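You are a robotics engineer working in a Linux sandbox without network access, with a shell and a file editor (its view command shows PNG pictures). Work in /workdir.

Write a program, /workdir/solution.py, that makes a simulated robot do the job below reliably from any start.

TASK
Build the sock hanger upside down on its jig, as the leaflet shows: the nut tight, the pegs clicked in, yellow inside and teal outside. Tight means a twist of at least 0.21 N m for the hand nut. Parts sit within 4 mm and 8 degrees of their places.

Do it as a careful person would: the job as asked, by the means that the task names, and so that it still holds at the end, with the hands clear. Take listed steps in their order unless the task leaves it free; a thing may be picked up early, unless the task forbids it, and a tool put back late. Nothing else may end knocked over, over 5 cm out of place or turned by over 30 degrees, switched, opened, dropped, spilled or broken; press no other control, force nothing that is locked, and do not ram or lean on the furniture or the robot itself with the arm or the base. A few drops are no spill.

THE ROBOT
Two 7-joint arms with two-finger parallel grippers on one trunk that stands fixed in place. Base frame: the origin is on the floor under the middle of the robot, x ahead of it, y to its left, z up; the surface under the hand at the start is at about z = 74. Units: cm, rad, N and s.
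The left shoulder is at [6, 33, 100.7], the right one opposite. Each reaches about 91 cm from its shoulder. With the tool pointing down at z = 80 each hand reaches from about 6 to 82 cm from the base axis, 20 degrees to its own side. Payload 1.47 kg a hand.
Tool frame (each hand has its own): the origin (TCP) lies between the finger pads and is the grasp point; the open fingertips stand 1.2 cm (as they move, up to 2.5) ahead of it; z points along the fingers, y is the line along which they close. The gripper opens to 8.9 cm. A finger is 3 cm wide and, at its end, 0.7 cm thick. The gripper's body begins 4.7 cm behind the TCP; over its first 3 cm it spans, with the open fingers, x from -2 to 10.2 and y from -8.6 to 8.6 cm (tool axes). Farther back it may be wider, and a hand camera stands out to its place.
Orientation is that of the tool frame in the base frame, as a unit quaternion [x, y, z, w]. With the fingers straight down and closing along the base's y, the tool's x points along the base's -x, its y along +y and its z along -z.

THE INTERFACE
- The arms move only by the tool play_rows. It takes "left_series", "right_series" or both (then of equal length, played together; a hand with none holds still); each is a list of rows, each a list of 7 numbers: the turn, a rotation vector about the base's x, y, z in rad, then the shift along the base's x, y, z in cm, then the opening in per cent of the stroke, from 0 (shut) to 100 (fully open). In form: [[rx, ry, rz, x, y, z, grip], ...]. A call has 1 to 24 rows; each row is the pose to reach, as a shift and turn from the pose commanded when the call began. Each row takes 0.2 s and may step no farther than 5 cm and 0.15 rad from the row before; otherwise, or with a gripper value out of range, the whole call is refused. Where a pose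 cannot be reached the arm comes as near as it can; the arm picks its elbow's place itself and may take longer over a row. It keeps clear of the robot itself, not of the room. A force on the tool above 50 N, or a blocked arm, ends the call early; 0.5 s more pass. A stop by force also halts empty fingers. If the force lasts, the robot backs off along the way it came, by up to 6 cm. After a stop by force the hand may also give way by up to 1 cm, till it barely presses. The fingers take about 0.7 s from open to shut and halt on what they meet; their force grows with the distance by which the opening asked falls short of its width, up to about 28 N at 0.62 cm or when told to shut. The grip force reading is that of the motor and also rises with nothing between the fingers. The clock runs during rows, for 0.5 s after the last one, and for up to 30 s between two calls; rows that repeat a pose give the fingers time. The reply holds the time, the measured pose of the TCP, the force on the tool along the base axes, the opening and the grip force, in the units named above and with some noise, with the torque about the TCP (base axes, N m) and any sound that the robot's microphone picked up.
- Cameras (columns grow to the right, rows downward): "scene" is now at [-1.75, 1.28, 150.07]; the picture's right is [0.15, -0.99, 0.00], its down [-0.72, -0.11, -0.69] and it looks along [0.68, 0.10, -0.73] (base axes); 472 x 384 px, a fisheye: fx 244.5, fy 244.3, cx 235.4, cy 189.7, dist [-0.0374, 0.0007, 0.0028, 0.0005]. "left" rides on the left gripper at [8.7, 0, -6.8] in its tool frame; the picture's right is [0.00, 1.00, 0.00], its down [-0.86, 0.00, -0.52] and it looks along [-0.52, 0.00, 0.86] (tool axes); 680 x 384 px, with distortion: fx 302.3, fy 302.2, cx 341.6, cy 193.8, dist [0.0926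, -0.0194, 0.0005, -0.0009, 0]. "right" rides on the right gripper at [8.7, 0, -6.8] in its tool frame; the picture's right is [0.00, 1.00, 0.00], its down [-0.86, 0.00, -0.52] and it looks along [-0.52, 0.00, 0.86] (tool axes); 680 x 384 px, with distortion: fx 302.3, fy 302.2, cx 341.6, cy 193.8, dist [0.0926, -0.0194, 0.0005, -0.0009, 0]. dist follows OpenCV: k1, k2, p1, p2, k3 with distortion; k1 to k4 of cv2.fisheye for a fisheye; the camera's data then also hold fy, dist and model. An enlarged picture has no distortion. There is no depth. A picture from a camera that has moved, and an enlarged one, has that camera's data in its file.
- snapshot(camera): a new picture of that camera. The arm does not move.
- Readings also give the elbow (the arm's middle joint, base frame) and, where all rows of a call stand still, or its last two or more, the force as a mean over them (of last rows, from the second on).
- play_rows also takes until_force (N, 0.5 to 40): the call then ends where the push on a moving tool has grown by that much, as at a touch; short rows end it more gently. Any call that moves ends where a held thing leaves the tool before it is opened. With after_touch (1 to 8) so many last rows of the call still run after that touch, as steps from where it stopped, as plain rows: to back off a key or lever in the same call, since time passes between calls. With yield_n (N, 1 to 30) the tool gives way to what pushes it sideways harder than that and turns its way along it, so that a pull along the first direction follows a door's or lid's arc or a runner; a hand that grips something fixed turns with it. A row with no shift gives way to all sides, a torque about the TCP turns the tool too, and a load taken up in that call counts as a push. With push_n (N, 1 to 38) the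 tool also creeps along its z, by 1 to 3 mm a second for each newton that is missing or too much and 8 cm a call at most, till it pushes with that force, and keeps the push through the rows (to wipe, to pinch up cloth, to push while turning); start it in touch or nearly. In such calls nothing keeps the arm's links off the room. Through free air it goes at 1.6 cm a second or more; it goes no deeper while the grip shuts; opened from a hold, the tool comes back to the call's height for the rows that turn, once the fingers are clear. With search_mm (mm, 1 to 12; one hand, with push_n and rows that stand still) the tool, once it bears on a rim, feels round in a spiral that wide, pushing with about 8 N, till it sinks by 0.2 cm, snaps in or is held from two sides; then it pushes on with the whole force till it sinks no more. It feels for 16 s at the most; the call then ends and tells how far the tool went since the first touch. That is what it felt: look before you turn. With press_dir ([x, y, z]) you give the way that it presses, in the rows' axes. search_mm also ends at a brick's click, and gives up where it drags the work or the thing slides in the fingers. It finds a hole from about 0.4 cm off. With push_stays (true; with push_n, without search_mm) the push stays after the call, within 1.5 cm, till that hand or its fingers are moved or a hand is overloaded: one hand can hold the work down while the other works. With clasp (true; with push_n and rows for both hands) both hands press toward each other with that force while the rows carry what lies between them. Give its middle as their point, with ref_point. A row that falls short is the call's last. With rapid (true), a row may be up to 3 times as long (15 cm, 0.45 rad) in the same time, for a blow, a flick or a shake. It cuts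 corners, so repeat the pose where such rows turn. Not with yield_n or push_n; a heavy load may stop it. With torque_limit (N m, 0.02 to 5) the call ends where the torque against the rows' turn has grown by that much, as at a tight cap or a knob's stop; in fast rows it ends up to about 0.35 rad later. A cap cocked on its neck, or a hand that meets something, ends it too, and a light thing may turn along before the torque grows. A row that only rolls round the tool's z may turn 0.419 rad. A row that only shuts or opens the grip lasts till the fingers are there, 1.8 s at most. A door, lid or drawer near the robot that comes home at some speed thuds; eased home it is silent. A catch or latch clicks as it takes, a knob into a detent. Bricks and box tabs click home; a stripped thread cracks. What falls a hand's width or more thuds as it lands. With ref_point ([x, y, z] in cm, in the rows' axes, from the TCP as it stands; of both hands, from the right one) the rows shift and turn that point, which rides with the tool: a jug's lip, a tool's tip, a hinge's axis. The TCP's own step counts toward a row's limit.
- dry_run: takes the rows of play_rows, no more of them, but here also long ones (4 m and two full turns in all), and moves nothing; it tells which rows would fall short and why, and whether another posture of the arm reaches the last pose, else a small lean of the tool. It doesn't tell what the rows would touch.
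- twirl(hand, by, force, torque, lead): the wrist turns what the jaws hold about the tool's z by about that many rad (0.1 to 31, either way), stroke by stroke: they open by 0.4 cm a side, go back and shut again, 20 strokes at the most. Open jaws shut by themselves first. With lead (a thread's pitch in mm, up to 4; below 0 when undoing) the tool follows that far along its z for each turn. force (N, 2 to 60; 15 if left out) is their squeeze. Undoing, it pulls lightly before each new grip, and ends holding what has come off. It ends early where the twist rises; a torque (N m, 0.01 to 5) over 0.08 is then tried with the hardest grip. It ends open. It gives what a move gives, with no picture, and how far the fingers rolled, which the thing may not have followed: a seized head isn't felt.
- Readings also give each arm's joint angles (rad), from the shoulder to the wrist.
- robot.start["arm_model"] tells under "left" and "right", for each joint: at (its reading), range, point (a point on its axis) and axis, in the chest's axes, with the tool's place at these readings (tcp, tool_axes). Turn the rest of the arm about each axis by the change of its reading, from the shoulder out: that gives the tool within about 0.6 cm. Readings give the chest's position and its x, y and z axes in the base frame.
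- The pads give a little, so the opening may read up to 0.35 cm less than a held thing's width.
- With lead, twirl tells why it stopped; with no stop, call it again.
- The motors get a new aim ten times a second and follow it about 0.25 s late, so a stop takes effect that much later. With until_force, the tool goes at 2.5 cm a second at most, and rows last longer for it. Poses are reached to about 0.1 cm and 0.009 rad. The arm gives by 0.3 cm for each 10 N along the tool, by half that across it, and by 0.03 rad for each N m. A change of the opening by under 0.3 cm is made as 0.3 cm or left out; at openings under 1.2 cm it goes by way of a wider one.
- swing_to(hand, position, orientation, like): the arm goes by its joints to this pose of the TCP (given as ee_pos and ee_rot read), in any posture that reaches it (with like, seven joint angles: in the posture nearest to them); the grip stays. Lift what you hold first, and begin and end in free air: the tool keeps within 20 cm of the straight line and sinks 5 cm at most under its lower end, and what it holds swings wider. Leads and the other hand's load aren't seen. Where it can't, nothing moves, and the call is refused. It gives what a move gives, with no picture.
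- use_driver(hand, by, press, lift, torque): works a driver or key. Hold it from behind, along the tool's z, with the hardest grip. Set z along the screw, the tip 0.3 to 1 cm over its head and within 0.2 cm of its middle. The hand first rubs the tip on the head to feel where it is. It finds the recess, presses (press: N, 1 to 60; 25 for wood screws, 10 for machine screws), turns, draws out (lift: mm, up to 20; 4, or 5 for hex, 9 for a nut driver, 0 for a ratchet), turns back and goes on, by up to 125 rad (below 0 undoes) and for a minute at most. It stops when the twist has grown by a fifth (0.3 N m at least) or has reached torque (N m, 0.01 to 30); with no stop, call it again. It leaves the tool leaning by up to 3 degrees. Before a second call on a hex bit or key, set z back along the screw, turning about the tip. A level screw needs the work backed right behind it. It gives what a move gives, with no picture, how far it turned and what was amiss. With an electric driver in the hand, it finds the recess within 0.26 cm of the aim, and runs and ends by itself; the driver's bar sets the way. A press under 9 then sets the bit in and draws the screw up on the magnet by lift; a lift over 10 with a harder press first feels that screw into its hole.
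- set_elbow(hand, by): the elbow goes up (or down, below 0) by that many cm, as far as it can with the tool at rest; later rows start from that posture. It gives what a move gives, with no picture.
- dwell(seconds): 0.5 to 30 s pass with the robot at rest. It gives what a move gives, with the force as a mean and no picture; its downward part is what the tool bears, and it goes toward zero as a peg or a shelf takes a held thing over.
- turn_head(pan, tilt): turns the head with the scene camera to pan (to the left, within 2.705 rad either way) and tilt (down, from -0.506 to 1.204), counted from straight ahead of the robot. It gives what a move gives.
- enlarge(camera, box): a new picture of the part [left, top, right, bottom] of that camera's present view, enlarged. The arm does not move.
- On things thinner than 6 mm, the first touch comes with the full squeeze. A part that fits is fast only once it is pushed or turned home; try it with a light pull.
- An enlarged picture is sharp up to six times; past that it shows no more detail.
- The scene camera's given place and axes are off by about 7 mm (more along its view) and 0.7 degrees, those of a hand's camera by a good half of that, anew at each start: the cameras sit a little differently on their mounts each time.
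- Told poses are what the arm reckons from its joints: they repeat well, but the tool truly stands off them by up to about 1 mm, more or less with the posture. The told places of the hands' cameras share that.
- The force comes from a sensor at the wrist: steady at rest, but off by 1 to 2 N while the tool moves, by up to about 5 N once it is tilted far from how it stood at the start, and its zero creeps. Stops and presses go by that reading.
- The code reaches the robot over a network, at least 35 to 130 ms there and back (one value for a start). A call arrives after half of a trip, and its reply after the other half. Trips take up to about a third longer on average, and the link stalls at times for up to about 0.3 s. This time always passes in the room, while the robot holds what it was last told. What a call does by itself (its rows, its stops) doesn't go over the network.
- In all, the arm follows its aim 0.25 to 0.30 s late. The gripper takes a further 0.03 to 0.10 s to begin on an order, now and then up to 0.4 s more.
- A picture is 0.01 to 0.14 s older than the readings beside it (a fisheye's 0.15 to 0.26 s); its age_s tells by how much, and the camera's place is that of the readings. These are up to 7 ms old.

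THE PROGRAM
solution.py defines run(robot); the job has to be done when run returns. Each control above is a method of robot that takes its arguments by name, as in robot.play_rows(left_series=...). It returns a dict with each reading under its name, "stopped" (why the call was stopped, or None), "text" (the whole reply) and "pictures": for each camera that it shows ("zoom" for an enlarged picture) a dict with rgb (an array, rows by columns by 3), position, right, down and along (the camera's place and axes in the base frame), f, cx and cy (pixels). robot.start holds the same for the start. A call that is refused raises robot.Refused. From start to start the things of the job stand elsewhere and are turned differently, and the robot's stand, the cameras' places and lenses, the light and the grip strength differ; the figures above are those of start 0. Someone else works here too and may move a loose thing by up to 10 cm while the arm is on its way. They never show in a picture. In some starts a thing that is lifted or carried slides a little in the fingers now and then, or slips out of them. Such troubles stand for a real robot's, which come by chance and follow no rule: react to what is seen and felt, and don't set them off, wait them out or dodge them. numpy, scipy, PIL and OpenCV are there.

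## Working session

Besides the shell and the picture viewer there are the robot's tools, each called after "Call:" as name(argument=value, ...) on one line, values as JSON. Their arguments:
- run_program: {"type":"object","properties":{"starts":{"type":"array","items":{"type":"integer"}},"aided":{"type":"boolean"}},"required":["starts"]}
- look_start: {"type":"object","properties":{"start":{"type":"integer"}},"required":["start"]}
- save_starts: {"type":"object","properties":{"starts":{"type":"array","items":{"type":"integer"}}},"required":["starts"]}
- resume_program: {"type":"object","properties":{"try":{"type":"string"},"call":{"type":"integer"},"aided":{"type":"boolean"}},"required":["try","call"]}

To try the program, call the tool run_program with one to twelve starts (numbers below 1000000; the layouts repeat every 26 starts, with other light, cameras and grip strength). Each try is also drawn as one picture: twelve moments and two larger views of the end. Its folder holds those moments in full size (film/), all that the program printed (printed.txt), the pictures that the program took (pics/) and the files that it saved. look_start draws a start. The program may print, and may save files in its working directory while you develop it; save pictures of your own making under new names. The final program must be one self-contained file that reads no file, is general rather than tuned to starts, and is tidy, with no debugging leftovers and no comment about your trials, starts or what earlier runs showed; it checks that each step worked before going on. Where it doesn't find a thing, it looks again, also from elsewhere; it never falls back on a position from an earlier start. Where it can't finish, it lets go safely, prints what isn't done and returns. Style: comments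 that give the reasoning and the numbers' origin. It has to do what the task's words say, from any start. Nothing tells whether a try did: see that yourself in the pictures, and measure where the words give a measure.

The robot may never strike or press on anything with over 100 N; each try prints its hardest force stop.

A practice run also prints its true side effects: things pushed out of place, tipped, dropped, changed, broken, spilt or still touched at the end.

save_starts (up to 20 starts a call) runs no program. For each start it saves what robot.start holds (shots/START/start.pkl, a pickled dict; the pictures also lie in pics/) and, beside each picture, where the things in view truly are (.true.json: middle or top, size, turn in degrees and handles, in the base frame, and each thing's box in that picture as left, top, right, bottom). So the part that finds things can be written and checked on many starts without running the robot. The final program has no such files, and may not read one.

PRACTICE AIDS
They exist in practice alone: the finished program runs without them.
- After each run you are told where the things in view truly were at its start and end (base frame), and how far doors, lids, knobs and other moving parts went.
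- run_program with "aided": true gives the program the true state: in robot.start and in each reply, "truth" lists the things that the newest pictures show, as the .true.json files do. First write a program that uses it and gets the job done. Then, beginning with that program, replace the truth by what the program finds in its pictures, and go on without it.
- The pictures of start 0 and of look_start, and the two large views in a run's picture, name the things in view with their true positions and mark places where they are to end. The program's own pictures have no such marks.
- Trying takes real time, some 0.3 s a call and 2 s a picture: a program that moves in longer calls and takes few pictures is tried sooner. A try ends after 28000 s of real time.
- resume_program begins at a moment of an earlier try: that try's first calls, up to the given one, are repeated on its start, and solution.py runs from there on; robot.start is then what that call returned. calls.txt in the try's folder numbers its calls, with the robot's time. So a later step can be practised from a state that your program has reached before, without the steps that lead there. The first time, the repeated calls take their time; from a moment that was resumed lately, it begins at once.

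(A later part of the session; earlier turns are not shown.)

```bash
cd /workdir && cat src/f_spot.py src/g_bench.py
```

```text
# ---------------------------------------------------------------- finding the loose parts in a picture
def ground(view, level, cell):
    """Points on a level, as far as the picture is sharp enough there."""
    height = view.eye[2] - level
    ahead = view.pose[:3, 2] * height / max(-view.pose[2, 2], 0.7)
    return sheet([*(view.eye + ahead)[:2], level], min(1.5 * height, 42), cell)


def peaks(score, least, apart):
    """The places of a score's highest values, at least so many cells apart."""
    found = []
    tops = np.argwhere((score >= least) & (score == cv2.dilate(score, np.ones((5, 5)))))
    for cell in sorted(map(tuple, tops), key=lambda cell: -score[cell]):
        if all(np.hypot(cell[0] - other[0], cell[1] - other[1]) > apart for other in found):
            found.append(cell)
    return found


def likeness(view, kind, pose):
    """About 1 if the picture has the part's colour, or a bar's ends, rings and hole, where this pose puts them; -1 if it has not."""
    if kind is BAR:
        return bar_score(view, pose[None])[0] - 0.35
    points = carry(pose, kind.face)
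    shown = view.shows(points)
    return 2 * view.read(view.tint(kind.tint), points[shown]).mean() - 1 if shown.mean() > 0.25 else 0.0


def looks_like(view, kind, pose):
    return likeness(view, kind, pose) > 0.2


def pixels_for(view, point, length):
    return max(1, round(length * view.focal[0] / np.linalg.norm(point - view.eye)))


def plainly_missing(view, kind, pose):
    """Glare may bleach a face and a pose may be off, so the colour has to be lacking up to 0.8 cm round the whole shape."""
    if kind is BAR:
        return likeness(view, kind, pose) < -0.6
    shape, width = view.cover(kind.at(pose)), 2 * pixels_for(view, pose[:3, 3], 0.8) + 1
    colour = (view.tint(kind.tint) > 0.5) * cv2.dilate(shape, np.ones((width, width))) * (1 - view.hidden)
    return view.shows(carry(pose, kind.face)).mean() > 0.5 and colour.sum() < 0.08 * (shape * (1 - view.hidden)).sum()


def settle(view, kind, pose, span):
    """Fits a part that rests on something level; gives it, or None if it is not there."""
    middle = carry(pose, [kind.middle])[0]
    spin = 0 if kind in (DISC, NUT) else 0.2
    pose, shares = fit([view], kind.edges, pose, [span, span, 0, 0, 0, spin], (span, span / 2.5, 0.12), shift(*middle))
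    return Part(kind, pose, np.linalg.norm(middle - view.eye)) if shares[0] > 0.4 and looks_like(view, kind, pose) else None


def spot_round(view, kind, level):
    """The disc or the nut: a spot of its colour and size, with none of that colour round it."""
    cell, radius = 0.3, kind.high[0]
    points = ground(view, level + (0.4 if kind is DISC else 0.9), cell)
    tint, shown = view.plan(view.tint(kind.tint), points)
    shown = shown.astype(np.float32)
    share = ring_mean(shown, 0, radius / cell)
    score = ring_mean(tint * shown, 0, radius / cell) / np.maximum(share, 0.55) - 2 * ring_mean(tint * shown, radius / cell + 1, radius / cell + 5)
    parts = [settle(view, kind, kind.resting(points[cell], np.eye(4), level), 0.8) for cell in peaks(score, 0.5, 2 * radius / cell)[:2]]
    return [part for part in parts if part]


def overlap(view, part):
    """How well a part's shape covers the patch of its colour round it: what they share, over what either takes up."""
    shape = view.cover(part.pieces())
    patch = view.tint(part.kind.tint) * cv2.dilate(shape, np.ones((15, 15)))
    return (np.minimum(shape, patch) * (1 - view.hidden)).sum() / (np.maximum(shape, patch) * (1 - view.hidden)).sum()


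def spot_pegs(view, kind, level):
    """Pegs that have fallen over: streaks of their colour, tried with the plug at either end, lying flat and on a lever."""
    cell, parts = 0.2, []
    points = ground(view, level + PEG_THICK / 2, cell)
    tint, shown = view.plan(view.tint(kind.tint), points)
    count, labels = cv2.connectedComponents(cv2.morphologyEx(np.uint8((tint > 0.5) & shown), cv2.MORPH_CLOSE, np.ones((4, 4))))
    for label in range(1, count):
        patch = points[labels == label]
        if not 3 < len(patch) * cell ** 2 < 24:      # cm2; a peg covers 7 from straight above, and a socket's ring 0.8
            continue
        axis = np.linalg.svd(patch - patch.mean(0), full_matrices=False)[2][0]
        along = (patch - patch.mean(0)) @ axis
        middle = patch.mean(0) + axis * (along.min() + along.max()) / 2
        turned = [turn(z=np.arctan2(way[1], way[0]) - np.arctan2(lie[1, 2], lie[0, 2])) @ lie for way in (axis, -axis) for lie in kind.lies[::2]]
        trials = [part for part in (settle(view, kind, kind.resting(middle, pose, level), 0.8) for pose in turned) if part]
        parts += [part for part in sorted(trials, key=lambda part: overlap(view, part))[-1:] if overlap(view, part) > 0.55]
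    return parts


def whiteness(view):
    """Bright and not green: the bars stand out in it from the green table, and from the wood, which has little blue."""
    if 'white' not in view.channels:
        view.channels['white'] = view.logs[0] + view.logs[2] - view.logs[1]
    return view.channels['white']


def ridges(view, level):
    """White strips as long as a bar and darker on both sides all along: their middles and headings, best first."""
    cell = 0.3
    points = ground(view, level + BAR_HEIGHT / 2, cell)
    white, shown = view.plan(whiteness(view), points)
    size, length = white.shape[::-1], round(10.5 / cell)
    best, headings = np.zeros(white.shape, np.float32), np.zeros(white.shape)
    for angle in np.arange(36) * np.pi / 36:
        # In the turned plan, a strip with this heading runs down the columns; closing along them fills its holes.
        spin = cv2.getRotationMatrix2D(((size[0] - 1) / 2,) * 2, -np.degrees(angle), 1.0)
        seen = cv2.blur(cv2.warpAffine(shown.astype(np.float32), spin, size), (1, 3)) > 0.99
        strip = cv2.blur(cv2.warpAffine(white, spin, size), (3, 3))
        filled = np.where(seen, cv2.morphologyEx(strip, cv2.MORPH_CLOSE, np.ones((9, 1))), np.nan)
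        strip = np.where(seen, strip, np.nan)
        sides = [np.fmin(np.roll(strip, 5 * side, 1), np.roll(strip, 8 * side, 1)) for side in (-1, 1)]
        ridge = filled - np.fmax(*sides)
        known = np.isfinite(ridge)
        share = cv2.blur(known.astype(np.float32), (1, length))
        score = cv2.erode(np.where(known, ridge, 9).astype(np.float32), np.ones((length, 1))) * share * (share > 0.55)
        score = cv2.warpAffine(score, spin, size, flags=cv2.INTER_NEAREST | cv2.WARP_INVERSE_MAP)
        headings[score > best] = angle
        best = np.maximum(best, score)
    red, _, blue = view.logs
    neutral = abs(cv2.medianBlur(view.plan(red - blue, points)[0], 3)) < 0.4
    return [(points[cell], headings[cell]) for cell in peaks(best * cv2.dilate(neutral.astype(np.float32), np.ones((3, 3))), 0.1, 6)]


def readings(view, channel, poses, points, rise=0.0):
    """A channel at the points of each pose, raised by so much; not a number where the picture does not show them."""
    points = carry(poses, points) + rise * UP
    return np.where(view.shows(points), view.read(channel, points), np.nan)


def end_score(view, poses):
    """For each pose of a bar, up to 0.25 for each end with something darker beyond it; what is hidden does not count."""
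    white, half = whiteness(view), BAR_HEIGHT / 2
    face = np.fmax.reduce(readings(view, white, poses, grid([1.5, 3, 4.5, 7.5, 9, 10.5], [0], [-half]), half), -1)
    # Seen aslant, the bar's own end hides one of the two places beyond it, so the darker one counts.
    beyond = np.minimum(*[readings(view, white, poses, grid([BAR_FROM - 0.7, BAR_TO + 0.7], [0], [-half]), rise) for rise in (half, -half)])
    return np.nansum(np.tanh((face[:, None] - beyond) / 0.25) - 0.5, -1) / 2


def mark_score(view, poses):
    """For each pose of a bar, up to 0.5 for each ring and the hole that it turns to the camera, and -1 for one that is missing."""
    red, green, blue = view.logs

    def mark(channel, x, radius, z=0.0):
        beside = np.array([x - 1.1, x - 0.9] if x else [0.9, 1.1])[:, None] * X + z * UP
        ring, plain = (readings(view, channel, poses, points).mean(-1) for points in (radius * spokes(8) + [x, 0, z], beside))
        return np.tanh((ring - plain) / 0.25)

    hole = mark(-green, 0, 0.2) - 1.5 * np.maximum(mark(green - red, 0, 0.4) - 0.3, 0)        # dark, and without the teal ring
    marks = np.array([mark(red - blue, SOCKET['yellow'], 0.4), mark(green - red, SOCKET['teal'], 0.4), hole, mark(-green, 0, 0.2, -BAR_HEIGHT)])
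    facing = (unit(view.eye - poses[:, :3, 3]) * poses[:, :3, 2]).sum(-1)
    shown = [(facing > 0.35) | (poses[:, 2, 2] > 0.7)] * 3 + [facing < -0.35]
    return np.nansum(np.where(shown, np.minimum(marks - 0.5, 2 * marks - 1), 0), 0)


def strip_score(view, poses):
    """For each pose of a bar, 1 if its whole upper side is evenly white, more than what lies beside it, and -2 if none is."""
    white, spine = whiteness(view), line((BAR_FROM + 0.3, 0, -BAR_HEIGHT / 2), (BAR_TO - 0.3, 0, -BAR_HEIGHT / 2), 0.5)
    face, aside = readings(view, white, poses, spine, BAR_WIDTH / 2), np.cross(UP, poses[:, :3, 0])
    sides = [np.fmin(*[readings(view, white, shifts(side * far * aside) @ poses, spine) for far in (1.3, 2.4)]) for side in (-1, 1)]
    least = np.fmax(np.fmax(*sides), np.fmax.reduce(face, -1, keepdims=True) - 0.4)
    return np.nansum(np.clip((face - least) / 0.04 - 2, -2, 1), -1) / len(spine)


def bar_score(view, poses):
    """For each pose, how plainly a bar is there: by its marks, or, as one that has rolled may show none, by its shape."""
    return end_score(view, poses) + (mark_score if poses[0, 2, 2] > 0.7 else strip_score)(view, poses)


def bar_lies(centre):
    """For a frame in a bar's middle with x along it, its poses on each of its sides and either way round; upright ones first."""
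    return np.array([centre @ turn(z=end) @ lie @ shift(*-BAR.middle) for lie in BAR.lies for end in (0, np.pi)])


def slide_bar(view, poses, least):
    """Tries a bar at these poses slid along by up to 7 cm, and a little across and askew; gives it, or None.

    The marks then tell which side of a rolled bar is up; where they do not, it stays as it was thought to be.
    """
    trials = grid(np.arange(-7, 7.1, 0.2), [-0.5, -0.25, 0, 0.25, 0.5], [-0.05, 0, 0.05])
    frame = shift(*Part(BAR, poses[0]).middle) @ turn(z=heading(poses[0]))
    poses = np.vstack([frame @ shifts(trials * [1, 1, 0]) @ turns(trials[:, 2:] * UP) @ inverse(frame) @ pose for pose in poses])
    score = bar_score(view, poses)
    part = settle(view, BAR, poses[score.argmax()], 0.45) if score.max() > least else None
    if part and not part.upright:
        lies = np.array([part.pose, *bar_lies(part.pose @ shift(*BAR.middle))])
        part.pose = lies[(mark_score(view, lies) + 0.3 * (np.arange(len(lies)) == 0)).argmax()]
    return part


def stands_out(view, part):
    """Any pale strip might pass for a rolled bar: it has to be near, with table or wood beside it and not on it."""
    ground, spine = np.maximum(view.tint('table'), view.tint('wood')), carry(part.pose, BAR.spine)
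    spine = spine[view.shows(spine)] + BAR_WIDTH / 2 * UP
    tints = np.array([view.read(ground, spine + aside * np.cross(UP, part.pose[:3, 0])) for aside in (0, -1.7, -3.5, 1.7, 3.5)])
    return part.range < 45 and len(spine) > 0 and (tints[0] > 0.9).mean() < 0.25 and tints[1:].mean(1).reshape(2, 2).max(1).min() > 0.35


def spot_bars(view, level, rolled):
    """The bars that lie upright, and if asked for those that have rolled."""
    parts = []
    for point, angle in ridges(view, level)[:16]:
        if clearance(point[None], [solid for part in parts for solid in part.solids()])[0] > 0.5:
            lies = bar_lies(shift(*point) @ turn(z=angle))
            part = slide_bar(view, lies[:2], 0.85)
            if part is None and rolled:
                part = slide_bar(view, lies[2:3], 0.5)
                part = part and slide_bar(view, [part.pose], 0.8)        # a half hidden strip's middle may be far off
                part = part if part and stands_out(view, part) else None
            parts += [part] if part else []
    return parts


def rack_slots():
    """Each hole of the rack in its frame, with the colour of its peg."""
    return [(shift(i * RACK_PITCH[0], j * RACK_PITCH[1]), 'yellow' if j < 0 else 'teal') for j in (-1.5, -0.5, 0.5, 1.5) for i in (-1, 0, 1)]


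def spot_rack(view, slots):
    """The likeliest pose of the rack, from those pegs that are still in it and from its board, and the share of them seen there."""
    cell = 0.3
    points = ground(view, PEG_IN_RACK, cell)
    stands = {}
    for name in PEGS:
        tint = view.tint(name)
        layers = [view.plan(tint, points + z * UP) for z in (2.0, 3.2, 4.4, 5.6, 6.8)]
        stands[name] = cv2.blur(np.mean([layer * shown for layer, shown in layers], 0) ** 2, (3, 3))
    table, shown = view.plan(view.tint('table'), points + (TABLE + RACK_SIZE[2] - PEG_IN_RACK) * UP)
    table = cv2.blur(np.where(shown, table, 0.5).astype(np.float32), (3, 3))
    board = grid([-1, -0.5, 0, 0.5, 1], [-1, 1], [0]), grid([-1, 1], [-0.6, 0, 0.6], [0])
    terms = [(stands[name], slot[:3, 3], 1.0) for slot, name in slots]
    terms += [(table, point * (np.array(RACK_SIZE) / 2 + offset), 0.1 * np.sign(offset)) for point in np.vstack(board) for offset in (-0.7, 1.5)]
    reach = round(13 / cell)
    likely = sum(stands.values()) > 0.4
    if not likely.any():
        return None, 0.0
    low, high = np.maximum(np.argwhere(likely).min(0) - reach, 0), np.argwhere(likely).max(0) + reach
    high = np.minimum(high, len(points))
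    padded = {id(image): np.pad(image, reach) for image, _, _ in terms}
    best = (-np.inf, None)
    for angle in np.arange(120) * np.pi / 60:
        score = 0
        for image, point, weight in terms:
            row, column = np.round(carry(turn(z=angle), [point])[0, :2] / cell).astype(int) + reach
            score = score + weight * padded[id(image)][low[0] + row:high[0] + row, low[1] + column:high[1] + column]
        if score.max() > best[0]:
            best = score.max(), shift(*points[tuple(low + np.unravel_index(score.argmax(), score.shape))]) @ turn(z=angle)
    return best[1], np.mean([looks_like(view, PEGS[name], best[1] @ slot) for slot, name in slots])


def spot_again(view, part):
    """A known part as this picture shows it, or None; fallen pegs are always looked for anew."""
    if part.kind is BAR and not part.upright:
        return slide_bar(view, [part.pose], 0.55)
    return None if part.kind in PEGS.values() else settle(view, part.kind, part.pose, 0.7)


def spot(view, kind, level, upset):
    """The parts of a kind that lie on a level; upset tells whether one may have been dropped or knocked over."""
    return spot_bars(view, level, upset) if kind is BAR else (spot_round if kind in (DISC, NUT) else spot_pegs)(view, kind, level)


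# ---------------------------------------------------------------- what stands where
BAR_SEATS = [turn(z=k * np.pi / 3) @ shift(PIN_CIRCLE, 0, BAR_HEIGHT) for k in range(6)]
NEEDED = {BAR: 6, DISC: 1, NUT: 1, PEGS['yellow']: 6, PEGS['teal']: 6}          # in the leaflet's order


class Bench:
    """Everything on the table, as it was last seen."""

    def __init__(self, centre, leaflet):
        self.jig, self.hub, self.leaflet = shift(*centre), shift(*centre), leaflet
        self.rack, self.slots = None, rack_slots()
        self.rack_lost = True
        self.loose = []
        self.upset = False                           # whether a part may have been dropped or knocked over
        self.bumps = []                              # places where something unseen was in the way
        self.traces = []                             # places to look at first for what is missing, the last one first
        self.filled = {kind: set() for kind in NEEDED}
        self.swing = np.zeros(6)                     # each bar's turn about its pin; the ribs leave it 4 degrees either way

    def seat(self, kind, k):
        if kind in (DISC, NUT):
            return self.hub @ shift(z=BAR_HEIGHT + DISC_HEIGHT + NUT_HEIGHT * (kind is NUT))
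        bar = self.hub @ BAR_SEATS[k] @ turn(z=self.swing[k])
        return bar if kind is BAR else bar @ shift(SOCKET[kind.tint], 0, -PEG_PLUG)

    def fitted(self, *kinds):
        return [Part(kind, self.seat(kind, k)) for kind in kinds or NEEDED for k in sorted(self.filled[kind])]

    def racked(self):
        return [Part(PEGS[tint], self.rack @ slot) for slot, tint in self.slots] if self.rack is not None else []

    def supply(self, kind):
        return [part for part in self.loose + ([] if self.rack_lost else self.racked()) if part.kind is kind]

    def lacking(self, kind):
        return NEEDED[kind] - len(self.filled[kind])

    def take(self, part):
        self.loose = [other for other in self.loose if other is not part]
        if self.rack is not None:
            self.slots = [(slot, tint) for slot, tint in self.slots if distance(self.rack @ slot, part.pose) > 1e-6]

    def lay(self, part):
        """Notes a part that has been put down; a peg that stands is in the rack, and a bar falls from an edge onto a side."""
        if part.kind in PEGS.values() and part.upright:
            self.slots.append((inverse(self.rack) @ part.pose, part.kind.tint))
        elif part.kind is BAR:
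            level = carry(part.pose, BAR.corners)[:, 2].min()
            self.loose.append(Part(BAR, BAR.resting(part.middle, turn(z=heading(part.pose)) @ BAR.nearest_lie(part.pose), level)))
        else:
            self.loose.append(part)

    def legs(self):
        return [Box(self.jig, (-JIG_LEG[0], y - JIG_LEG[2], TABLE - JIG_TOP), (JIG_LEG[0], y + JIG_LEG[2], -JIG_THICK))
                for y in (-JIG_LEG[1], JIG_LEG[1])]

    def furniture(self):
        """The jig's plate and legs, the hub with its pins and its stud, the leaflet and the rack's board."""
        centre = self.jig[:3, 3]
        solids = [Drum(centre, JIG_RADIUS, JIG_TOP - JIG_THICK, JIG_TOP - 0.15), Drum(centre, RIB_END, JIG_TOP, JIG_TOP + PIN_HEIGHT),
                  Drum(centre, NUT_BORE, JIG_TOP, JIG_TOP + STUD_HEIGHT), Easel(self.leaflet), *self.legs()]
        if self.rack is not None:
            solids.append(Box(self.rack, BOARD.low, BOARD.high))
        return solids

    def solids(self, but=None):
        parts = [part for part in self.loose + self.racked() + self.fitted() if but is None or distance(part.pose, but.pose) > 1e-6]
        return self.furniture() + [solid for part in parts for solid in part.solids()]

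    def vacant(self, kind, pose, gap, but=()):
        """Whether the middle line of a part at this pose keeps the gap to loose parts and to places that were found blocked."""
        solids = [solid for part in self.loose if part not in but for solid in part.solids()]
        return clearance(carry(pose, kind.spine), solids + [Drum(bump, 1, bump[2] - 1, bump[2] + 1) for bump in self.bumps]).min() > gap

    # ---- what hides what
    def hanger_pieces(self, *kinds):
        return [piece for part in self.fitted(*kinds) for piece in part.pieces()]

    def table_view(self, view):
        """The picture without what the jig, the hanger and the leaflet hide of the table."""
        half = LEAFLET_WIDTH / 2 + 0.7
        leaflet = np.vstack([grid([-0.7, LEAFLET_DEPTH], [-half, half], [0]), grid([LEAFLET_SETBACK - 0.7, LEAFLET_DEPTH], [-half, half], [LEAFLET_HEIGHT])])
        legs = [carry(leg.pose, grid(*zip(-leg.half, leg.half))) for leg in self.legs()]
        return view.behind([carry(self.jig, barrel(JIG_RADIUS, -JIG_THICK, 0, 48)), carry(self.leaflet, leaflet), *legs, *self.hanger_pieces()])

    def plate_view(self, view, kind):
        """The picture without what could pass for this kind of part on the jig's plate.

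        The hub has the disc's colour. A fallen peg is told by its colour alone, and may lie across the hanger.
        """
        if kind in PEGS.values():
            return view.behind(self.hanger_pieces(*PEGS.values()), pixels_for(view, self.jig[:3, 3], 0.5))
        hub = [carry(self.hub, barrel(HUB_RADIUS + 0.2, 0, PIN_HEIGHT))] if kind is DISC else []
        return view.behind([*hub, carry(self.hub, barrel(0.7, 0, STUD_HEIGHT)), *self.hanger_pieces()])

    # ---- keeping track
    def scan(self, view):
        """Checks the known loose parts that this picture should show, forgets those that have gone, and adds new ones."""
        levels = [level for level in (JIG_TOP, TABLE) if view.eye[2] > level + 4]
        if JIG_TOP in levels:
            self.notice_spin(view)
        table = self.table_view(view)
        self.scan_rack(table)
        table = table.behind([piece for part in self.racked() for piece in part.pieces()])

        def seen(kind, level):
            return table if level < JIG_TOP else self.plate_view(view, kind)

        for part in list(self.loose):
            there = seen(part.kind, part.middle[2])
            close = np.linalg.norm(part.middle - view.eye) < max(part.range, 40) and view.eye[2] > part.middle[2] + 3.5
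            if close and there.shows(carry(part.pose, part.kind.face)).mean() > 0.5:
                self.loose.remove(part)
                again = spot_again(there, part)
                self.loose += [again] if again else []
        for kind in NEEDED:
            fallen = not self.rack_lost and len(self.supply(kind)) < self.lacking(kind)
            for level in levels if (fallen if kind in PEGS.values() else self.lacking(kind)) else ():
                there = seen(kind, level).behind([piece for part in self.loose if part.kind is kind for piece in part.pieces()])
                for part in spot(there, kind, level, self.upset):
                    self.add(self.bed(there, part))

    def bed(self, view, part):
        """A part is sighted as if on the bare table or plate; this lifts it, along the line of sight, onto what it lies on."""
        middle, spine, solids = part.middle, carry(part.pose, part.kind.spine), self.solids(but=part)
        if part.kind in (DISC, NUT) or clearance(spine, solids).min() > 0.1 or clearance(spine, self.legs()).min() < 0.1:
            return part
        rise, tilt = grid(np.arange(0, 3.5, 0.15), sorted(np.linspace(-0.45, 0.45, 13), key=abs)).T
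        poses = (shifts(middle + rise[:, None] * (view.eye - middle) / (view.eye - middle)[2])
                 @ turns(tilt[:, None] * unit(np.cross(UP, spine[-1] - spine[0]))) @ shift(*-middle) @ part.pose)
        clear = clearance(carry(poses, part.kind.spine), solids).min(-1) > 0.45
        return clear.any() and settle(view, part.kind, poses[clear.argmax()], 0.7) or part

    def add(self, part):
        """Takes up a new sighting if a part can lie there; where there are too many, the oldest sighting is stale."""
        away = np.linalg.norm((part.middle - self.jig[:3, 3])[:2])
        if away > (JIG_RADIUS if part.middle[2] > JIG_TOP else 62) or clearance(part.middle[None], self.furniture())[0] < 0.2:
            return
        self.loose = [other for other in self.loose if np.linalg.norm(other.middle - part.middle) > 1.5] + [part]
        if len(self.supply(part.kind)) > self.lacking(part.kind):
            self.loose.remove(next(other for other in self.loose if other.kind is part.kind))

    def scan_rack(self, view):
        """Follows the rack, looks for it anew if it is not where it was, and strikes off pegs that have left it."""
        if not self.slots:
            return
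        if self.rack is not None and np.linalg.norm(self.rack[:3, 3] - view.eye) < 45 and view.shows(carry(self.rack, 4 * spokes(12))).mean() > 0.5:
            self.rack_lost = not self.fit_rack(view)
            if self.rack_lost:
                self.traces.append(self.rack[:3, 3])
            for part in () if self.rack_lost else self.racked():
                if plainly_missing(view, part.kind, part.pose):
                    self.take(part)
                    self.traces.append(part.middle)
        if self.rack_lost:
            rack, share = spot_rack(view, self.slots)
            if share > 0.8:
                self.rack, self.rack_lost = rack, False
                self.fit_rack(view)
            elif share > 0.2:
                self.traces.append(rack[:3, 3])

    def fit_rack(self, view):
        """Tells whether the rack is about where it was, by its pegs or its board, and if so takes in where exactly."""
        pegs = [(slot, PEGS[tint]) for slot, tint in self.slots if view.shows(carry(self.rack @ slot, PEGS[tint].face)).mean() > 0.7]

        def edges(view, pose):
            return [kind.outline(view, pose @ slot).moved(slot) for slot, kind in pegs]

        rack, _ = fit([view], edges, self.rack, [0.5, 0.5, 0, 0, 0, 0.04], (0.6, 0.25, 0.12))
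        if sum(looks_like(view, kind, rack @ slot) for slot, kind in pegs) > 0.7 * len(pegs):
            self.rack = rack
            return True
        board = view.behind([piece for part in self.racked() for piece in part.pieces()])
        return fit([board], BOARD.edges, self.rack, [0.1, 0.1, 0, 0, 0, 0.01], (0.4, 0.25))[1][0] > 0.6

    def notice_spin(self, view):
        """The hub spins at a touch. Each point that is shown votes for the heading that puts a bar on a white strip."""
        bars = [inverse(self.hub) @ self.seat(BAR, k) for k in self.filled[BAR]]
        if not bars:
            return
        view, angles = view.behind(self.hanger_pieces(DISC, NUT, *PEGS.values())), np.linspace(-0.5, 0.5, 101)
        along = np.r_[np.arange(0.8, 5, 0.5), np.arange(6.8, 11, 0.5)]                    # not on the hole and the rings
        tracks = np.array([carry(self.hub @ turns(angles[:, None] * UP), np.vstack([carry(bar, grid(along, [y], [z])) for bar in bars]))
                           for y, z in ((0, 0), (-1.6, -0.7), (1.6, -0.7))])
        white = view.read(whiteness(view), tracks)
        votes = ((np.clip(white[0] - white[1:].max(0), 0, 0.25) * 8 - 1) * view.shows(tracks).all(0)).sum(1)
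        votes = gaussian_filter1d(votes, 3, mode='nearest')
        if votes.max() > max(votes[50], 0) + 8:
            self.hub = self.hub @ turn(z=angles[votes.argmax()])

    def confirm(self, view, kind, k):
        """Tells whether the picture settles that the part is on its seat or is not; if it is not, the seat counts as free."""
        pose = self.seat(kind, k)
        ring = [carry(pose, barrel(RING_RADIUS + 0.4, PEG_PLUG, PEG_PLUG))] if kind in PEGS.values() else []      # it has the peg's colour
        if plainly_missing(view.behind(ring), kind, pose):
            self.filled[kind].remove(k)
            self.traces.append(pose[:3, 3])
        return k not in self.filled[kind] or looks_like(view, kind, pose)

    def follow_hub(self, view):
        """Measures the hub anew, by its rim and by the bars on it: it spins at a touch, and has a millimetre of play.

        The disc hides the ribs, so the hub's heading is taken to be the one that most bars agree on.
        Gives how much too high the hub seemed to be.
        """
        self.notice_spin(view)
        bars = {k: inverse(self.hub) @ self.seat(BAR, k) for k in self.filled[BAR]}
        rim_view, bar_view = view.behind(self.hanger_pieces()), view.behind(self.hanger_pieces(DISC, NUT, *PEGS.values()))

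        def bar_edges(view, pose):
            found = [BAR.outline(view, pose), *RINGS.values()]
            return [edge.only(bar_view.shows(carry(pose, edge.points)) & (edge.points[:, 0] > 2.5)) for edge in found]

        def edges(view, pose):
            return [edge.moved(bar) for bar in bars.values() for edge in bar_edges(view, pose @ bar)] + rims(rim_view, pose)

        hub, _ = fit([view], edges, self.jig @ turn(z=heading(self.hub)), [0.2, 0.2, 0.12, 0, 0, 0.05 if bars else 0], (0.5, 0.2, 0.12))
        for k, bar in bars.items():
            if (bar_edges(view, hub @ bar)[0].points[:, 0] > 6).sum() >= 8:
                pose, shares = fit([view], bar_edges, hub @ bar, [0, 0, 0, 0, 0, 0.04], (0.7, 0.25, 0.12))
                self.swing[k] += heading(inverse(hub @ bar) @ pose) * (shares[0] > 0.6)
        common = np.median(self.swing[list(bars)]) if bars else 0.0
        self.swing[list(bars)] -= common
        # A turn of the hub moves a bar's outer half a third more than the same turn about its pin.
        self.hub = shift(z=JIG_TOP - hub[2, 3]) @ hub @ turn(z=0.75 * common)
        return hub[2, 3] - JIG_TOP
```

```bash
cd /workdir && cat src/h_plan.py
```

```text
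# ---------------------------------------------------------------- how to take a part and where to put it
APPROACH = 4.5                                       # from here the camera has the whole part between the open fingers
HOVER = {BAR: 3.2, DISC: 5.0, NUT: 3.6, **dict.fromkeys(PEGS.values(), 3.2)}

# Plain grasps come before awkward ones; at last those are tried whose lean and swing lie between the usual steps.
TIERS = [(2.0, 0, 0), (4.0, 0, 0), (6.0, 0, 0)] + [(np.inf, *between) for between in grid([0, -0.05, 0.05], [0, -0.05, 0.05])]

Grasp = namedtuple('Grasp', 'tool held width opening cost')       # held is the part's pose in the tool frame
Target = namedtuple('Target', 'seat pose cost')                   # seat is None for a place to rest and take it anew
Plan = namedtuple('Plan', 'hand part grasp way_out target')


def grasps(part, dearest, more_lean=0.0, more_swing=0.0):
    """The ways to take a part with the fingers closing level, up to a cost, as a Grasp of arrays.

    A leaning tool holds with the lower corner of its fingertips. Beside the jig's rim or at the end of the arm's reach
    a part is held off the pads' middle (by side), or taken askew (by swing), so that the closing fingers turn it square.
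    """
    kind, found = part.kind, []
    leans, swings = 0.15 * np.arange(-7, 8), 0.15 * (np.zeros(1) if kind in (DISC, NUT) else np.arange(-6, 7))
    ways = grid(leans + more_lean, (0, np.pi), swings + more_swing, (1.7, 1.0), [0] if kind is BAR else np.arange(-3, 4) * 0.42)
    costs = abs(ways) @ [1.5, 0, 4, 0, 1.5] + 2 * (ways[:, 2] != 0) + 1.2 * (1.7 - ways[:, 3])
    floor = carry(part.pose, kind.corners)[:, 2].min()
    for point, axis, width, bite, cost in kind.pinches:
        point, across = carry(part.pose, [point])[0], part.pose[:3, :3] @ axis
        if abs(across[2]) > 0.35:
            continue
        down = unit(across * across[2] - UP)
        frame = np.eye(4)
        frame[:3, :3] = np.column_stack([np.cross(across, down), across, down])
        # Where the pinched point lies on the 3 cm wide pad: off its middle, and in from its tip.
        bite, sine, cosine = min(bite, point[2] - floor - 0.28), np.sin(ways[:, 0]), np.cos(ways[:, 0])
        off = np.sign(sine) * np.maximum(np.minimum(3 * abs(sine), 1.0), 1.5 - (bite - 0.1 * cosine) / (abs(sine) + 1e-6)) + ways[:, 4]
        depth = (bite - 1.5 * abs(sine) + off * sine) / cosine
        fits = (abs(off) < 1.3) & (depth > 0.08) & (cost + costs < dearest)
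        if not fits.any():
            continue
        lean, flip, swing, spare, _ = ways[fits].T
        square = frame @ turns(flip[:, None] * UP) @ turns(lean[:, None] * Y) @ shifts(
            np.column_stack([off[fits], 0 * lean, depth[fits] - tip_ahead(width)]))
        found.append(Grasp(shift(*point) @ turns(swing[:, None] * UP) @ square, inverse(shift(*point) @ square) @ part.pose,
                           np.full(len(lean), width), width / np.cos(swing) + 2.4 * abs(np.tan(swing)) + spare, cost + costs[fits]))
    return Grasp(*map(np.concatenate, zip(*found))) if found else None


def seats(bench, kind, shoulder, parts=()):
    """The free seats for these parts. Round ones go on at any spin, and pegs best with their levers along the bar, as in the leaflet.

    Those far from the shoulder are filled first, while there is still a choice among the parts; those beside the rack
    last, since a peg there stands in the way of taking the others.
    """
    targets, racked = [], [part.middle for part in bench.racked()] if kind in PEGS.values() else []
    for k in sorted(set(range(NEEDED[kind])) - bench.filled[kind]):
        seat = Part(kind, bench.seat(kind, k))
        far = max(0, np.linalg.norm((seat.middle - shoulder)[:2]) - 64)
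        close = max([0] + [14 - np.linalg.norm((seat.middle - peg)[:2]) for peg in racked])
        for spin in ([0] if kind is BAR else np.arange(12) * np.pi / 6) if bench.vacant(kind, seat.pose, 0.7, parts) else ():
            across = kind in PEGS.values() and abs(np.sin(spin)) > 0.1
            targets.append(Target(k, seat.pose @ turn(z=spin), 5.0 * across - 0.2 * far + 0.15 * close))
    return targets


def free_places(bench, kind, poses, cost, gap):
    """Targets at those poses that the part can come down on with this gap to everything but what it is to rest on."""
    solids, rises = bench.solids(), np.arange(gap + 1, 9)[:, None, None] * UP
    return [Target(None, pose, cost) for pose in poses if clearance(carry(pose, kind.skin) + rises, solids).min() > gap]


def between_bars(bench, kind, radius, turned):
    """Poses on the jig's plate in each gap between the bars' seats where nothing lies, turned so from the outward direction."""
    gaps = [bench.jig @ turn(z=heading(bench.hub) + (k + 0.5) * np.pi / 3) @ shift(radius) for k in range(6)]
    poses = [kind.resting(gap[:3, 3], turn(z=heading(gap)) @ pose, JIG_TOP) for gap in gaps for pose in turned]
    return [pose for pose in poses if bench.vacant(kind, pose, 2.2)]


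def rests(bench, kind):
    """The rack's empty holes for a peg; for the other parts, places on the jig's plate, which both hands reach."""
    if kind in PEGS.values():
        holes = [hole for hole, _ in rack_slots() if all(distance(hole, taken) > 1 for taken, _ in bench.slots)]
        return free_places(bench, kind, [bench.rack @ hole @ turn(z=spin) for hole in holes for spin in np.arange(12) * np.pi / 6], 6.0, 1.0)
    spins = [turn(z=spin) for spin in np.arange(0, 2 * np.pi, np.pi if kind is BAR else np.pi / 3)]
    return [Target(None, pose, 6.0) for pose in between_bars(bench, kind, 12.3 if kind is BAR else 11.3, spins)]


def tipping_places(bench, bar):
    """For a bar that has rolled: set down on an edge, 1.07 rad back toward upright, it falls the rest of a quarter turn.

    It would fall back from less than 0.86 rad. Its held end and the lower finger have to be beyond the plate's rim.
    """
    roll = np.arctan2(bar.pose[2, 1], bar.pose[2, 2])
    rolls = [angle - 1.07 * np.sign(angle) for angle in (roll, roll - 2 * np.pi * np.sign(roll)) if abs(angle) < np.pi + 0.5]
    return [Target(None, pose, 6.0) for pose in between_bars(bench, BAR, 13.2, [turn(z=end) @ turn(x=roll) for end in (0, np.pi) for roll in rolls])]


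def clearings(bench, kind, pose):
    """Free places on the table on both sides of the jig, for a part to lie there on the side that is undermost in this pose."""
    lie = kind.nearest_lie(pose)
    poses = [kind.resting(bench.jig[:2, 3] + offset, turn(z=spin) @ lie, TABLE)
             for offset in grid([-8, -2, 4, 10], [-38, -32, -26, 26, 32, 38]) for spin in np.arange(8) * np.pi / 4]
    solids = bench.solids()
    return [Target(None, pose, 9.0) for pose in poses if clearance(carry(pose, kind.skin) + 4 * UP, solids).min() > 4 and bench.vacant(kind, pose, 0.5)]


def hold_cost(kind, held):
    """How ill each hold suits the part's seat."""
    tool = inverse(held)
    if kind is BAR:
        # Held far from its hole, a bar turns in the fingers when it meets the pin. The camera sees most from the hole's side.
        tips = carry(tool, [(0, 0, tip_ahead(BAR_WIDTH))])[..., 0, 0]
        return np.where(tips > 9, np.inf, 0.8 * (tool[..., 0, 0] > 0))
    if kind is NUT:
        # The wrist turns it about the tool's axis.
        return np.where((tool[..., 2, 2] > -np.cos(0.07)) | (np.linalg.norm(held[..., :2, 3], axis=-1) > 0.4), np.inf, 0)
    if kind is DISC:
        return np.zeros(held.shape[:-2])
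    return np.where(carry(tool, [(0, 0, tip_ahead(PEG_THICK))])[..., 0, 2] < 2.8, np.inf, 0)       # a peg is pushed home by its jaws


def reach_cost(slack):
    """The arm follows to within 0.1 cm of full stretch, but grows soft in the last half cm."""
    return np.where(slack > 0.12, 0.3 * np.maximum(0, 4 - slack) + 8 * np.maximum(0, 0.7 - slack), np.inf)


def put_costs(hand, kind, tools, helds, targets):
    """What it costs to bring each hold from its tool pose to each target; infinite where the arm does not reach."""
    ends = np.array([target.pose for target in targets]) @ inverse(helds)[:, None]
    slack = np.minimum(hand.slack(ends), hand.slack(shift(z=HOVER[kind] + 3) @ ends))
    costs = np.array([target.cost for target in targets]) + reach_cost(slack - 0.3) + hand.effort(tools[:, None], ends)
    costs += np.where([target.seat is not None for target in targets], hold_cost(kind, helds)[:, None], 0)
    return np.where(ends[..., 2, 2] < -0.42, costs, np.inf)


def tips_over(tool):
    """Whether one finger is under the part, as when a bar is set on its edge."""
    return abs(tool[2, 1]) > 0.7


def release_opening(tool, width):
    return width + (2.4 if tips_over(tool) else 1.2)


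def can_put(hand, held, width, target, solids, least=0.0):
    """Whether the hand has room to come down on the target and to open there."""
    tool = target.pose @ inverse(held)
    return hand.room(shifts(np.array([0, 1.5, 3, 5, 8])[:, None] * UP) @ tool, release_opening(tool, width), solids).min() > least


def way_out(hand, part, grasp, solids):
    """The poses by which hand and part get to where they can rise freely, as from under the jig's rim; None if there are none."""
    if hand.room(grasp.tool @ shifts(np.linspace(-APPROACH, 0, 4)[:, None] * UP), grasp.opening, solids).min() < 0:
        return None
    load = carry(grasp.tool @ grasp.held, part.kind.skin)
    racked = part.kind in PEGS.values() and part.upright
    first = UP * (PEG_PLUG + 0.25 if racked else 0.3)
    gap = clearance(load + first, solids).min()
    if gap < 0.1 and np.linalg.norm(turn_between(grasp.tool @ grasp.held, part.pose)) > 0.01:
        return None                                  # the closing fingers would turn it against something
    backs = [-far * grasp.tool[:3, 2] for far in (3, 6, 9)]
    for aside in [UP, 2.5 * UP] + backs + [far * ray + rise * UP for far in (1.5, 3, 5, 8, 11) for rise in (1.5, 3.5) for ray in spokes(12)]:
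        offsets = first + np.vstack([line(0 * UP, aside), aside + line(UP, 8 * UP)])
        gaps, path = clearance(load + offsets[:, None], solids).min(1), shifts(offsets) @ grasp.tool
        if gaps.min() > min(gap - 0.02, 0.35) and gaps[-9:].min() > 0.6 and hand.slack(path).min() > 0:
            room = hand.room(path, grasp.width, solids)
            tight = np.flatnonzero(room[-8:] < 0.3)
            if room.min() > 0:
                return [path[0], path[-9], *path[-8:][tight[-1:]]]
    return None


def hidden_share(eyes, points, solids):
    """For each eye, the share of the points that the solids hide from it."""
    return (clearance(np.linspace(points + 0.5 * UP, eyes[..., None, :], 25)[1:], solids).min(0) < 0.1).mean(-1)


def nearest_shoulder(hands, parts):
    return min((hand.shoulder for hand in hands), key=lambda shoulder: sum(np.linalg.norm(part.middle - shoulder) for part in parts))


def open_grasps(part, tier, solids):
    """The grasps of a tier, less those that a few of the hand's points already rule out."""
    grasp = grasps(part, *tier)
    if grasp is None:
        return None
    openings, free = grasp.opening.round(1), np.zeros(len(grasp.cost), bool)
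    for opening in np.unique(openings):
        free[openings == opening] = clearance(carry(grasp.tool[openings == opening], hand_points(opening)[0][::7]), solids).min(-1) > 0.2
    return Grasp(*(field[free] for field in grasp)) if free.any() else None


def plan_transfer(bench, hands, parts, targets, tier, shunned=(), useful=lambda target: True):
    """The cheapest way to take one of the parts to one of the useful targets, or None.

    Reach is weighed for all ways at once; room takes longer and is checked in the order of cost.
    Tool poses near the shunned ones have failed before.
    """
    ways, solids = [], {part: bench.solids(but=part) for part in parts}
    for part in parts if targets else ():
        grasp = open_grasps(part, tier, solids[part])
        for hand in hands if grasp else ():
            slack = np.min([hand.slack(tool) for tool in (grasp.tool, grasp.tool @ shift(z=-APPROACH), shift(z=8) @ grasp.tool)], 0)
            cost = grasp.cost + reach_cost(slack) + hand.effort(hand.pose, grasp.tool) + 0.6 * hand.parked
            for pose in shunned:
                cost = cost + 2 * np.exp(-((grasp.tool - pose)[:, :3] ** 2 * [4, 4, 4, 0.1]).sum((1, 2)))
            reached = np.argsort(cost)[:min((cost < tier[0] + 3).sum(), 1500)]
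            costs = cost[reached, None] + put_costs(hand, part.kind, grasp.tool[reached], grasp.held[reached], targets)
            ways += [(row.min(), hand, part, Grasp(*(field[k] for field in grasp)), row) for k, row in zip(reached, costs)]
    best = (np.inf, None)
    for least, hand, part, grasp, row in sorted(ways, key=lambda way: way[0]):
        if least >= best[0]:
            break
        out = way_out(hand, part, grasp, solids[part])
        if out and hidden_share((grasp.tool @ shift(z=-APPROACH) @ hand.mount)[:3, 3], carry(part.pose, part.kind.face), solids[part]) > 0.5:
            row = row + 3                            # the last look would not show the part
        for index in np.argsort(row) if out else ():
            if row[index] < best[0] and can_put(hand, grasp.held, grasp.width, targets[index], solids[part]) and useful(targets[index]):
                best = row[index], Plan(hand, part, grasp, out, targets[index])
    return best[1]


def leads_on(bench, hands, kind, tier, onward):
    """A test of whether a part that is put on a target can be taken from there to one of the onward(part) targets."""
    verdicts = {}

    def useful(target):
        key, part = target.pose.tobytes(), Part(kind, target.pose)
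        if key not in verdicts:
            verdicts[key] = target.seat is not None or plan_transfer(bench, hands, [part], onward(part), tier)
        return verdicts[key]

    return useful


def plan_next(bench, hands, parts, shunned):
    """For each tier of grasps the direct way comes before the one by a resting place; a clearing is the last resort."""
    kind = parts[0].kind
    goals, stops = seats(bench, kind, nearest_shoulder(hands, parts), parts), rests(bench, kind)
    rolled = [part for part in parts if kind is BAR and not part.upright]
    to_seat = leads_on(bench, hands, kind, TIERS[0], lambda part: goals)
    to_stop = leads_on(bench, hands, kind, (8.0, 0, 0), lambda part: tipping_places(bench, part) if kind is BAR and not part.upright else goals + stops)
    for tier in TIERS:
        plan = plan_transfer(bench, hands, parts, goals, tier, shunned) or plan_transfer(bench, hands, parts, stops, tier, shunned, to_seat)
        for part in rolled:
            plan = plan or plan_transfer(bench, hands, [part], tipping_places(bench, part), tier, shunned)
        for part in parts if tier[0] == np.inf else ():
            plan = plan or plan_transfer(bench, hands, [part], clearings(bench, kind, part.pose), tier, shunned, to_stop)
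        if plan:
            return plan
    return None


def plan_drag(bench, hands, part):
    """For a lying part that no grasp gets at: a hand, its pose with the shut fingertips on the part, and the way to draw it.

    A leaning tool bears with the lower edge of its fingertips. The best way ends with most free space over and round the part.
    """
    solids, spine, skin = bench.solids(but=part), carry(part.pose, part.kind.spine), carry(part.pose, part.kind.skin)
    ways = np.vstack([far * spokes(12) for far in (2.5, 5, 8)])
    paths = np.linspace(0 * ways, ways, 9, axis=1)
    gaps = clearance(skin + 0.4 * UP + paths[:, :, None], solids).min(-1)
    space = np.minimum(clearance(spine + ways[:, None, None] + np.arange(2, 12, 2)[:, None, None] * UP, solids), 4).mean((1, 2))
    stays = np.linalg.norm((part.middle + ways - bench.jig[:3, 3])[:, :2], axis=1) < (JIG_RADIUS - 1.5 if part.middle[2] > JIG_TOP else 45)
    costs = np.where((gaps.min(1) > np.minimum(gaps[:, 0] - 0.1, 0.2)) & stays, 0.04 * np.linalg.norm(ways, axis=1) - space, np.inf)
    lean, spin = grid([0, 0.25, -0.25, 0.5, -0.5, 0.75, -0.75, 1.0, -1.0], np.arange(12) * np.pi / 6).T
    tips = turns(spin[:, None] * UP) @ FINGERS_DOWN @ turns(lean[:, None] * Y) @ shifts(np.outer(1.4 * np.sign(lean), X) - tip_ahead(0) * UP)
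    points = sorted(spine[1:-1:2] + (skin[:, 2].max() - part.middle[2]) * UP, key=lambda point: np.linalg.norm(point - part.middle))
    tools = np.array([shift(*point) @ tip for tip in tips for point in points])
    for hand in sorted(hands, key=lambda hand: np.linalg.norm(hand.shoulder - part.middle)):
        free = [tool for tool in tools[np.minimum(hand.slack(tools), hand.slack(tools @ shift(z=-APPROACH))) > 1]
                if hand.room(tool @ shifts(np.linspace(-APPROACH, 0, 3)[:, None] * UP), 0, solids).min() > 0]
        for k in np.argsort(costs)[:min(np.isfinite(costs).sum(), 12)]:
            for tool in free:
                path = shifts(np.vstack([paths[k], ways[k] + 3 * UP])) @ tool
                if hand.slack(path).min() > 0.5 and hand.room(path, 0, solids).min() > 0:
                    return hand, tool, ways[k]
    return None


def plan_put(bench, hand, kind, held, targets, useful=lambda target: True):
    """The best target for what the hand holds as it does now, or None; the fingers' gap may be used up for that."""
    costs = put_costs(hand, kind, hand.pose[None], held[None], targets)[0] if targets else []
    reached, solids = [targets[k] for k in np.argsort(costs) if np.isfinite(costs[k])], bench.solids()
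    return next((target for target in reached if can_put(hand, held, hand.span, target, solids, -0.22) and useful(target)), None)


def vantage(bench, hands, points, far):
    """A hand and a tool pose from which its camera sees most of the points past the jig and the leaflet, from this far."""
    tilt, bearing, roll = grid([0.1, 0.35, 0.6, 0.85], np.arange(12) * np.pi / 6, np.arange(12) * np.pi / 6).T
    # The fingers hide the lower third of the picture, so the camera aims 0.15 rad under the points.
    cameras = (shift(*points.mean(0)) @ turns(bearing[:, None] * UP) @ turns(tilt[:, None] * Y) @ turns(roll[:, None] * UP)
               @ shift(z=far) @ turn(x=np.pi - 0.15))
    hidden = hidden_share(cameras[:, :3, 3], points, bench.furniture())
    ways = []
    for hand in hands:
        tools = cameras @ inverse(hand.mount)
        costs = 5 * hidden + tilt + (1 + tools[:, 2, 2]) * 3 + 2 * hand.effort(hand.pose, tools) + 0.3 * hand.parked
        ways += [(cost, hand, tool) for cost, tool, slack in zip(costs, tools, hand.slack(tools)) if slack > 2 and tool[2, 2] < -0.65]
    solids = bench.solids()
    for _, hand, tool in sorted(ways, key=lambda way: way[0]):
        if hand.room(tool[None], STROKE, solids)[0] > 2.5:
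            return hand, tool
    return None, None
```

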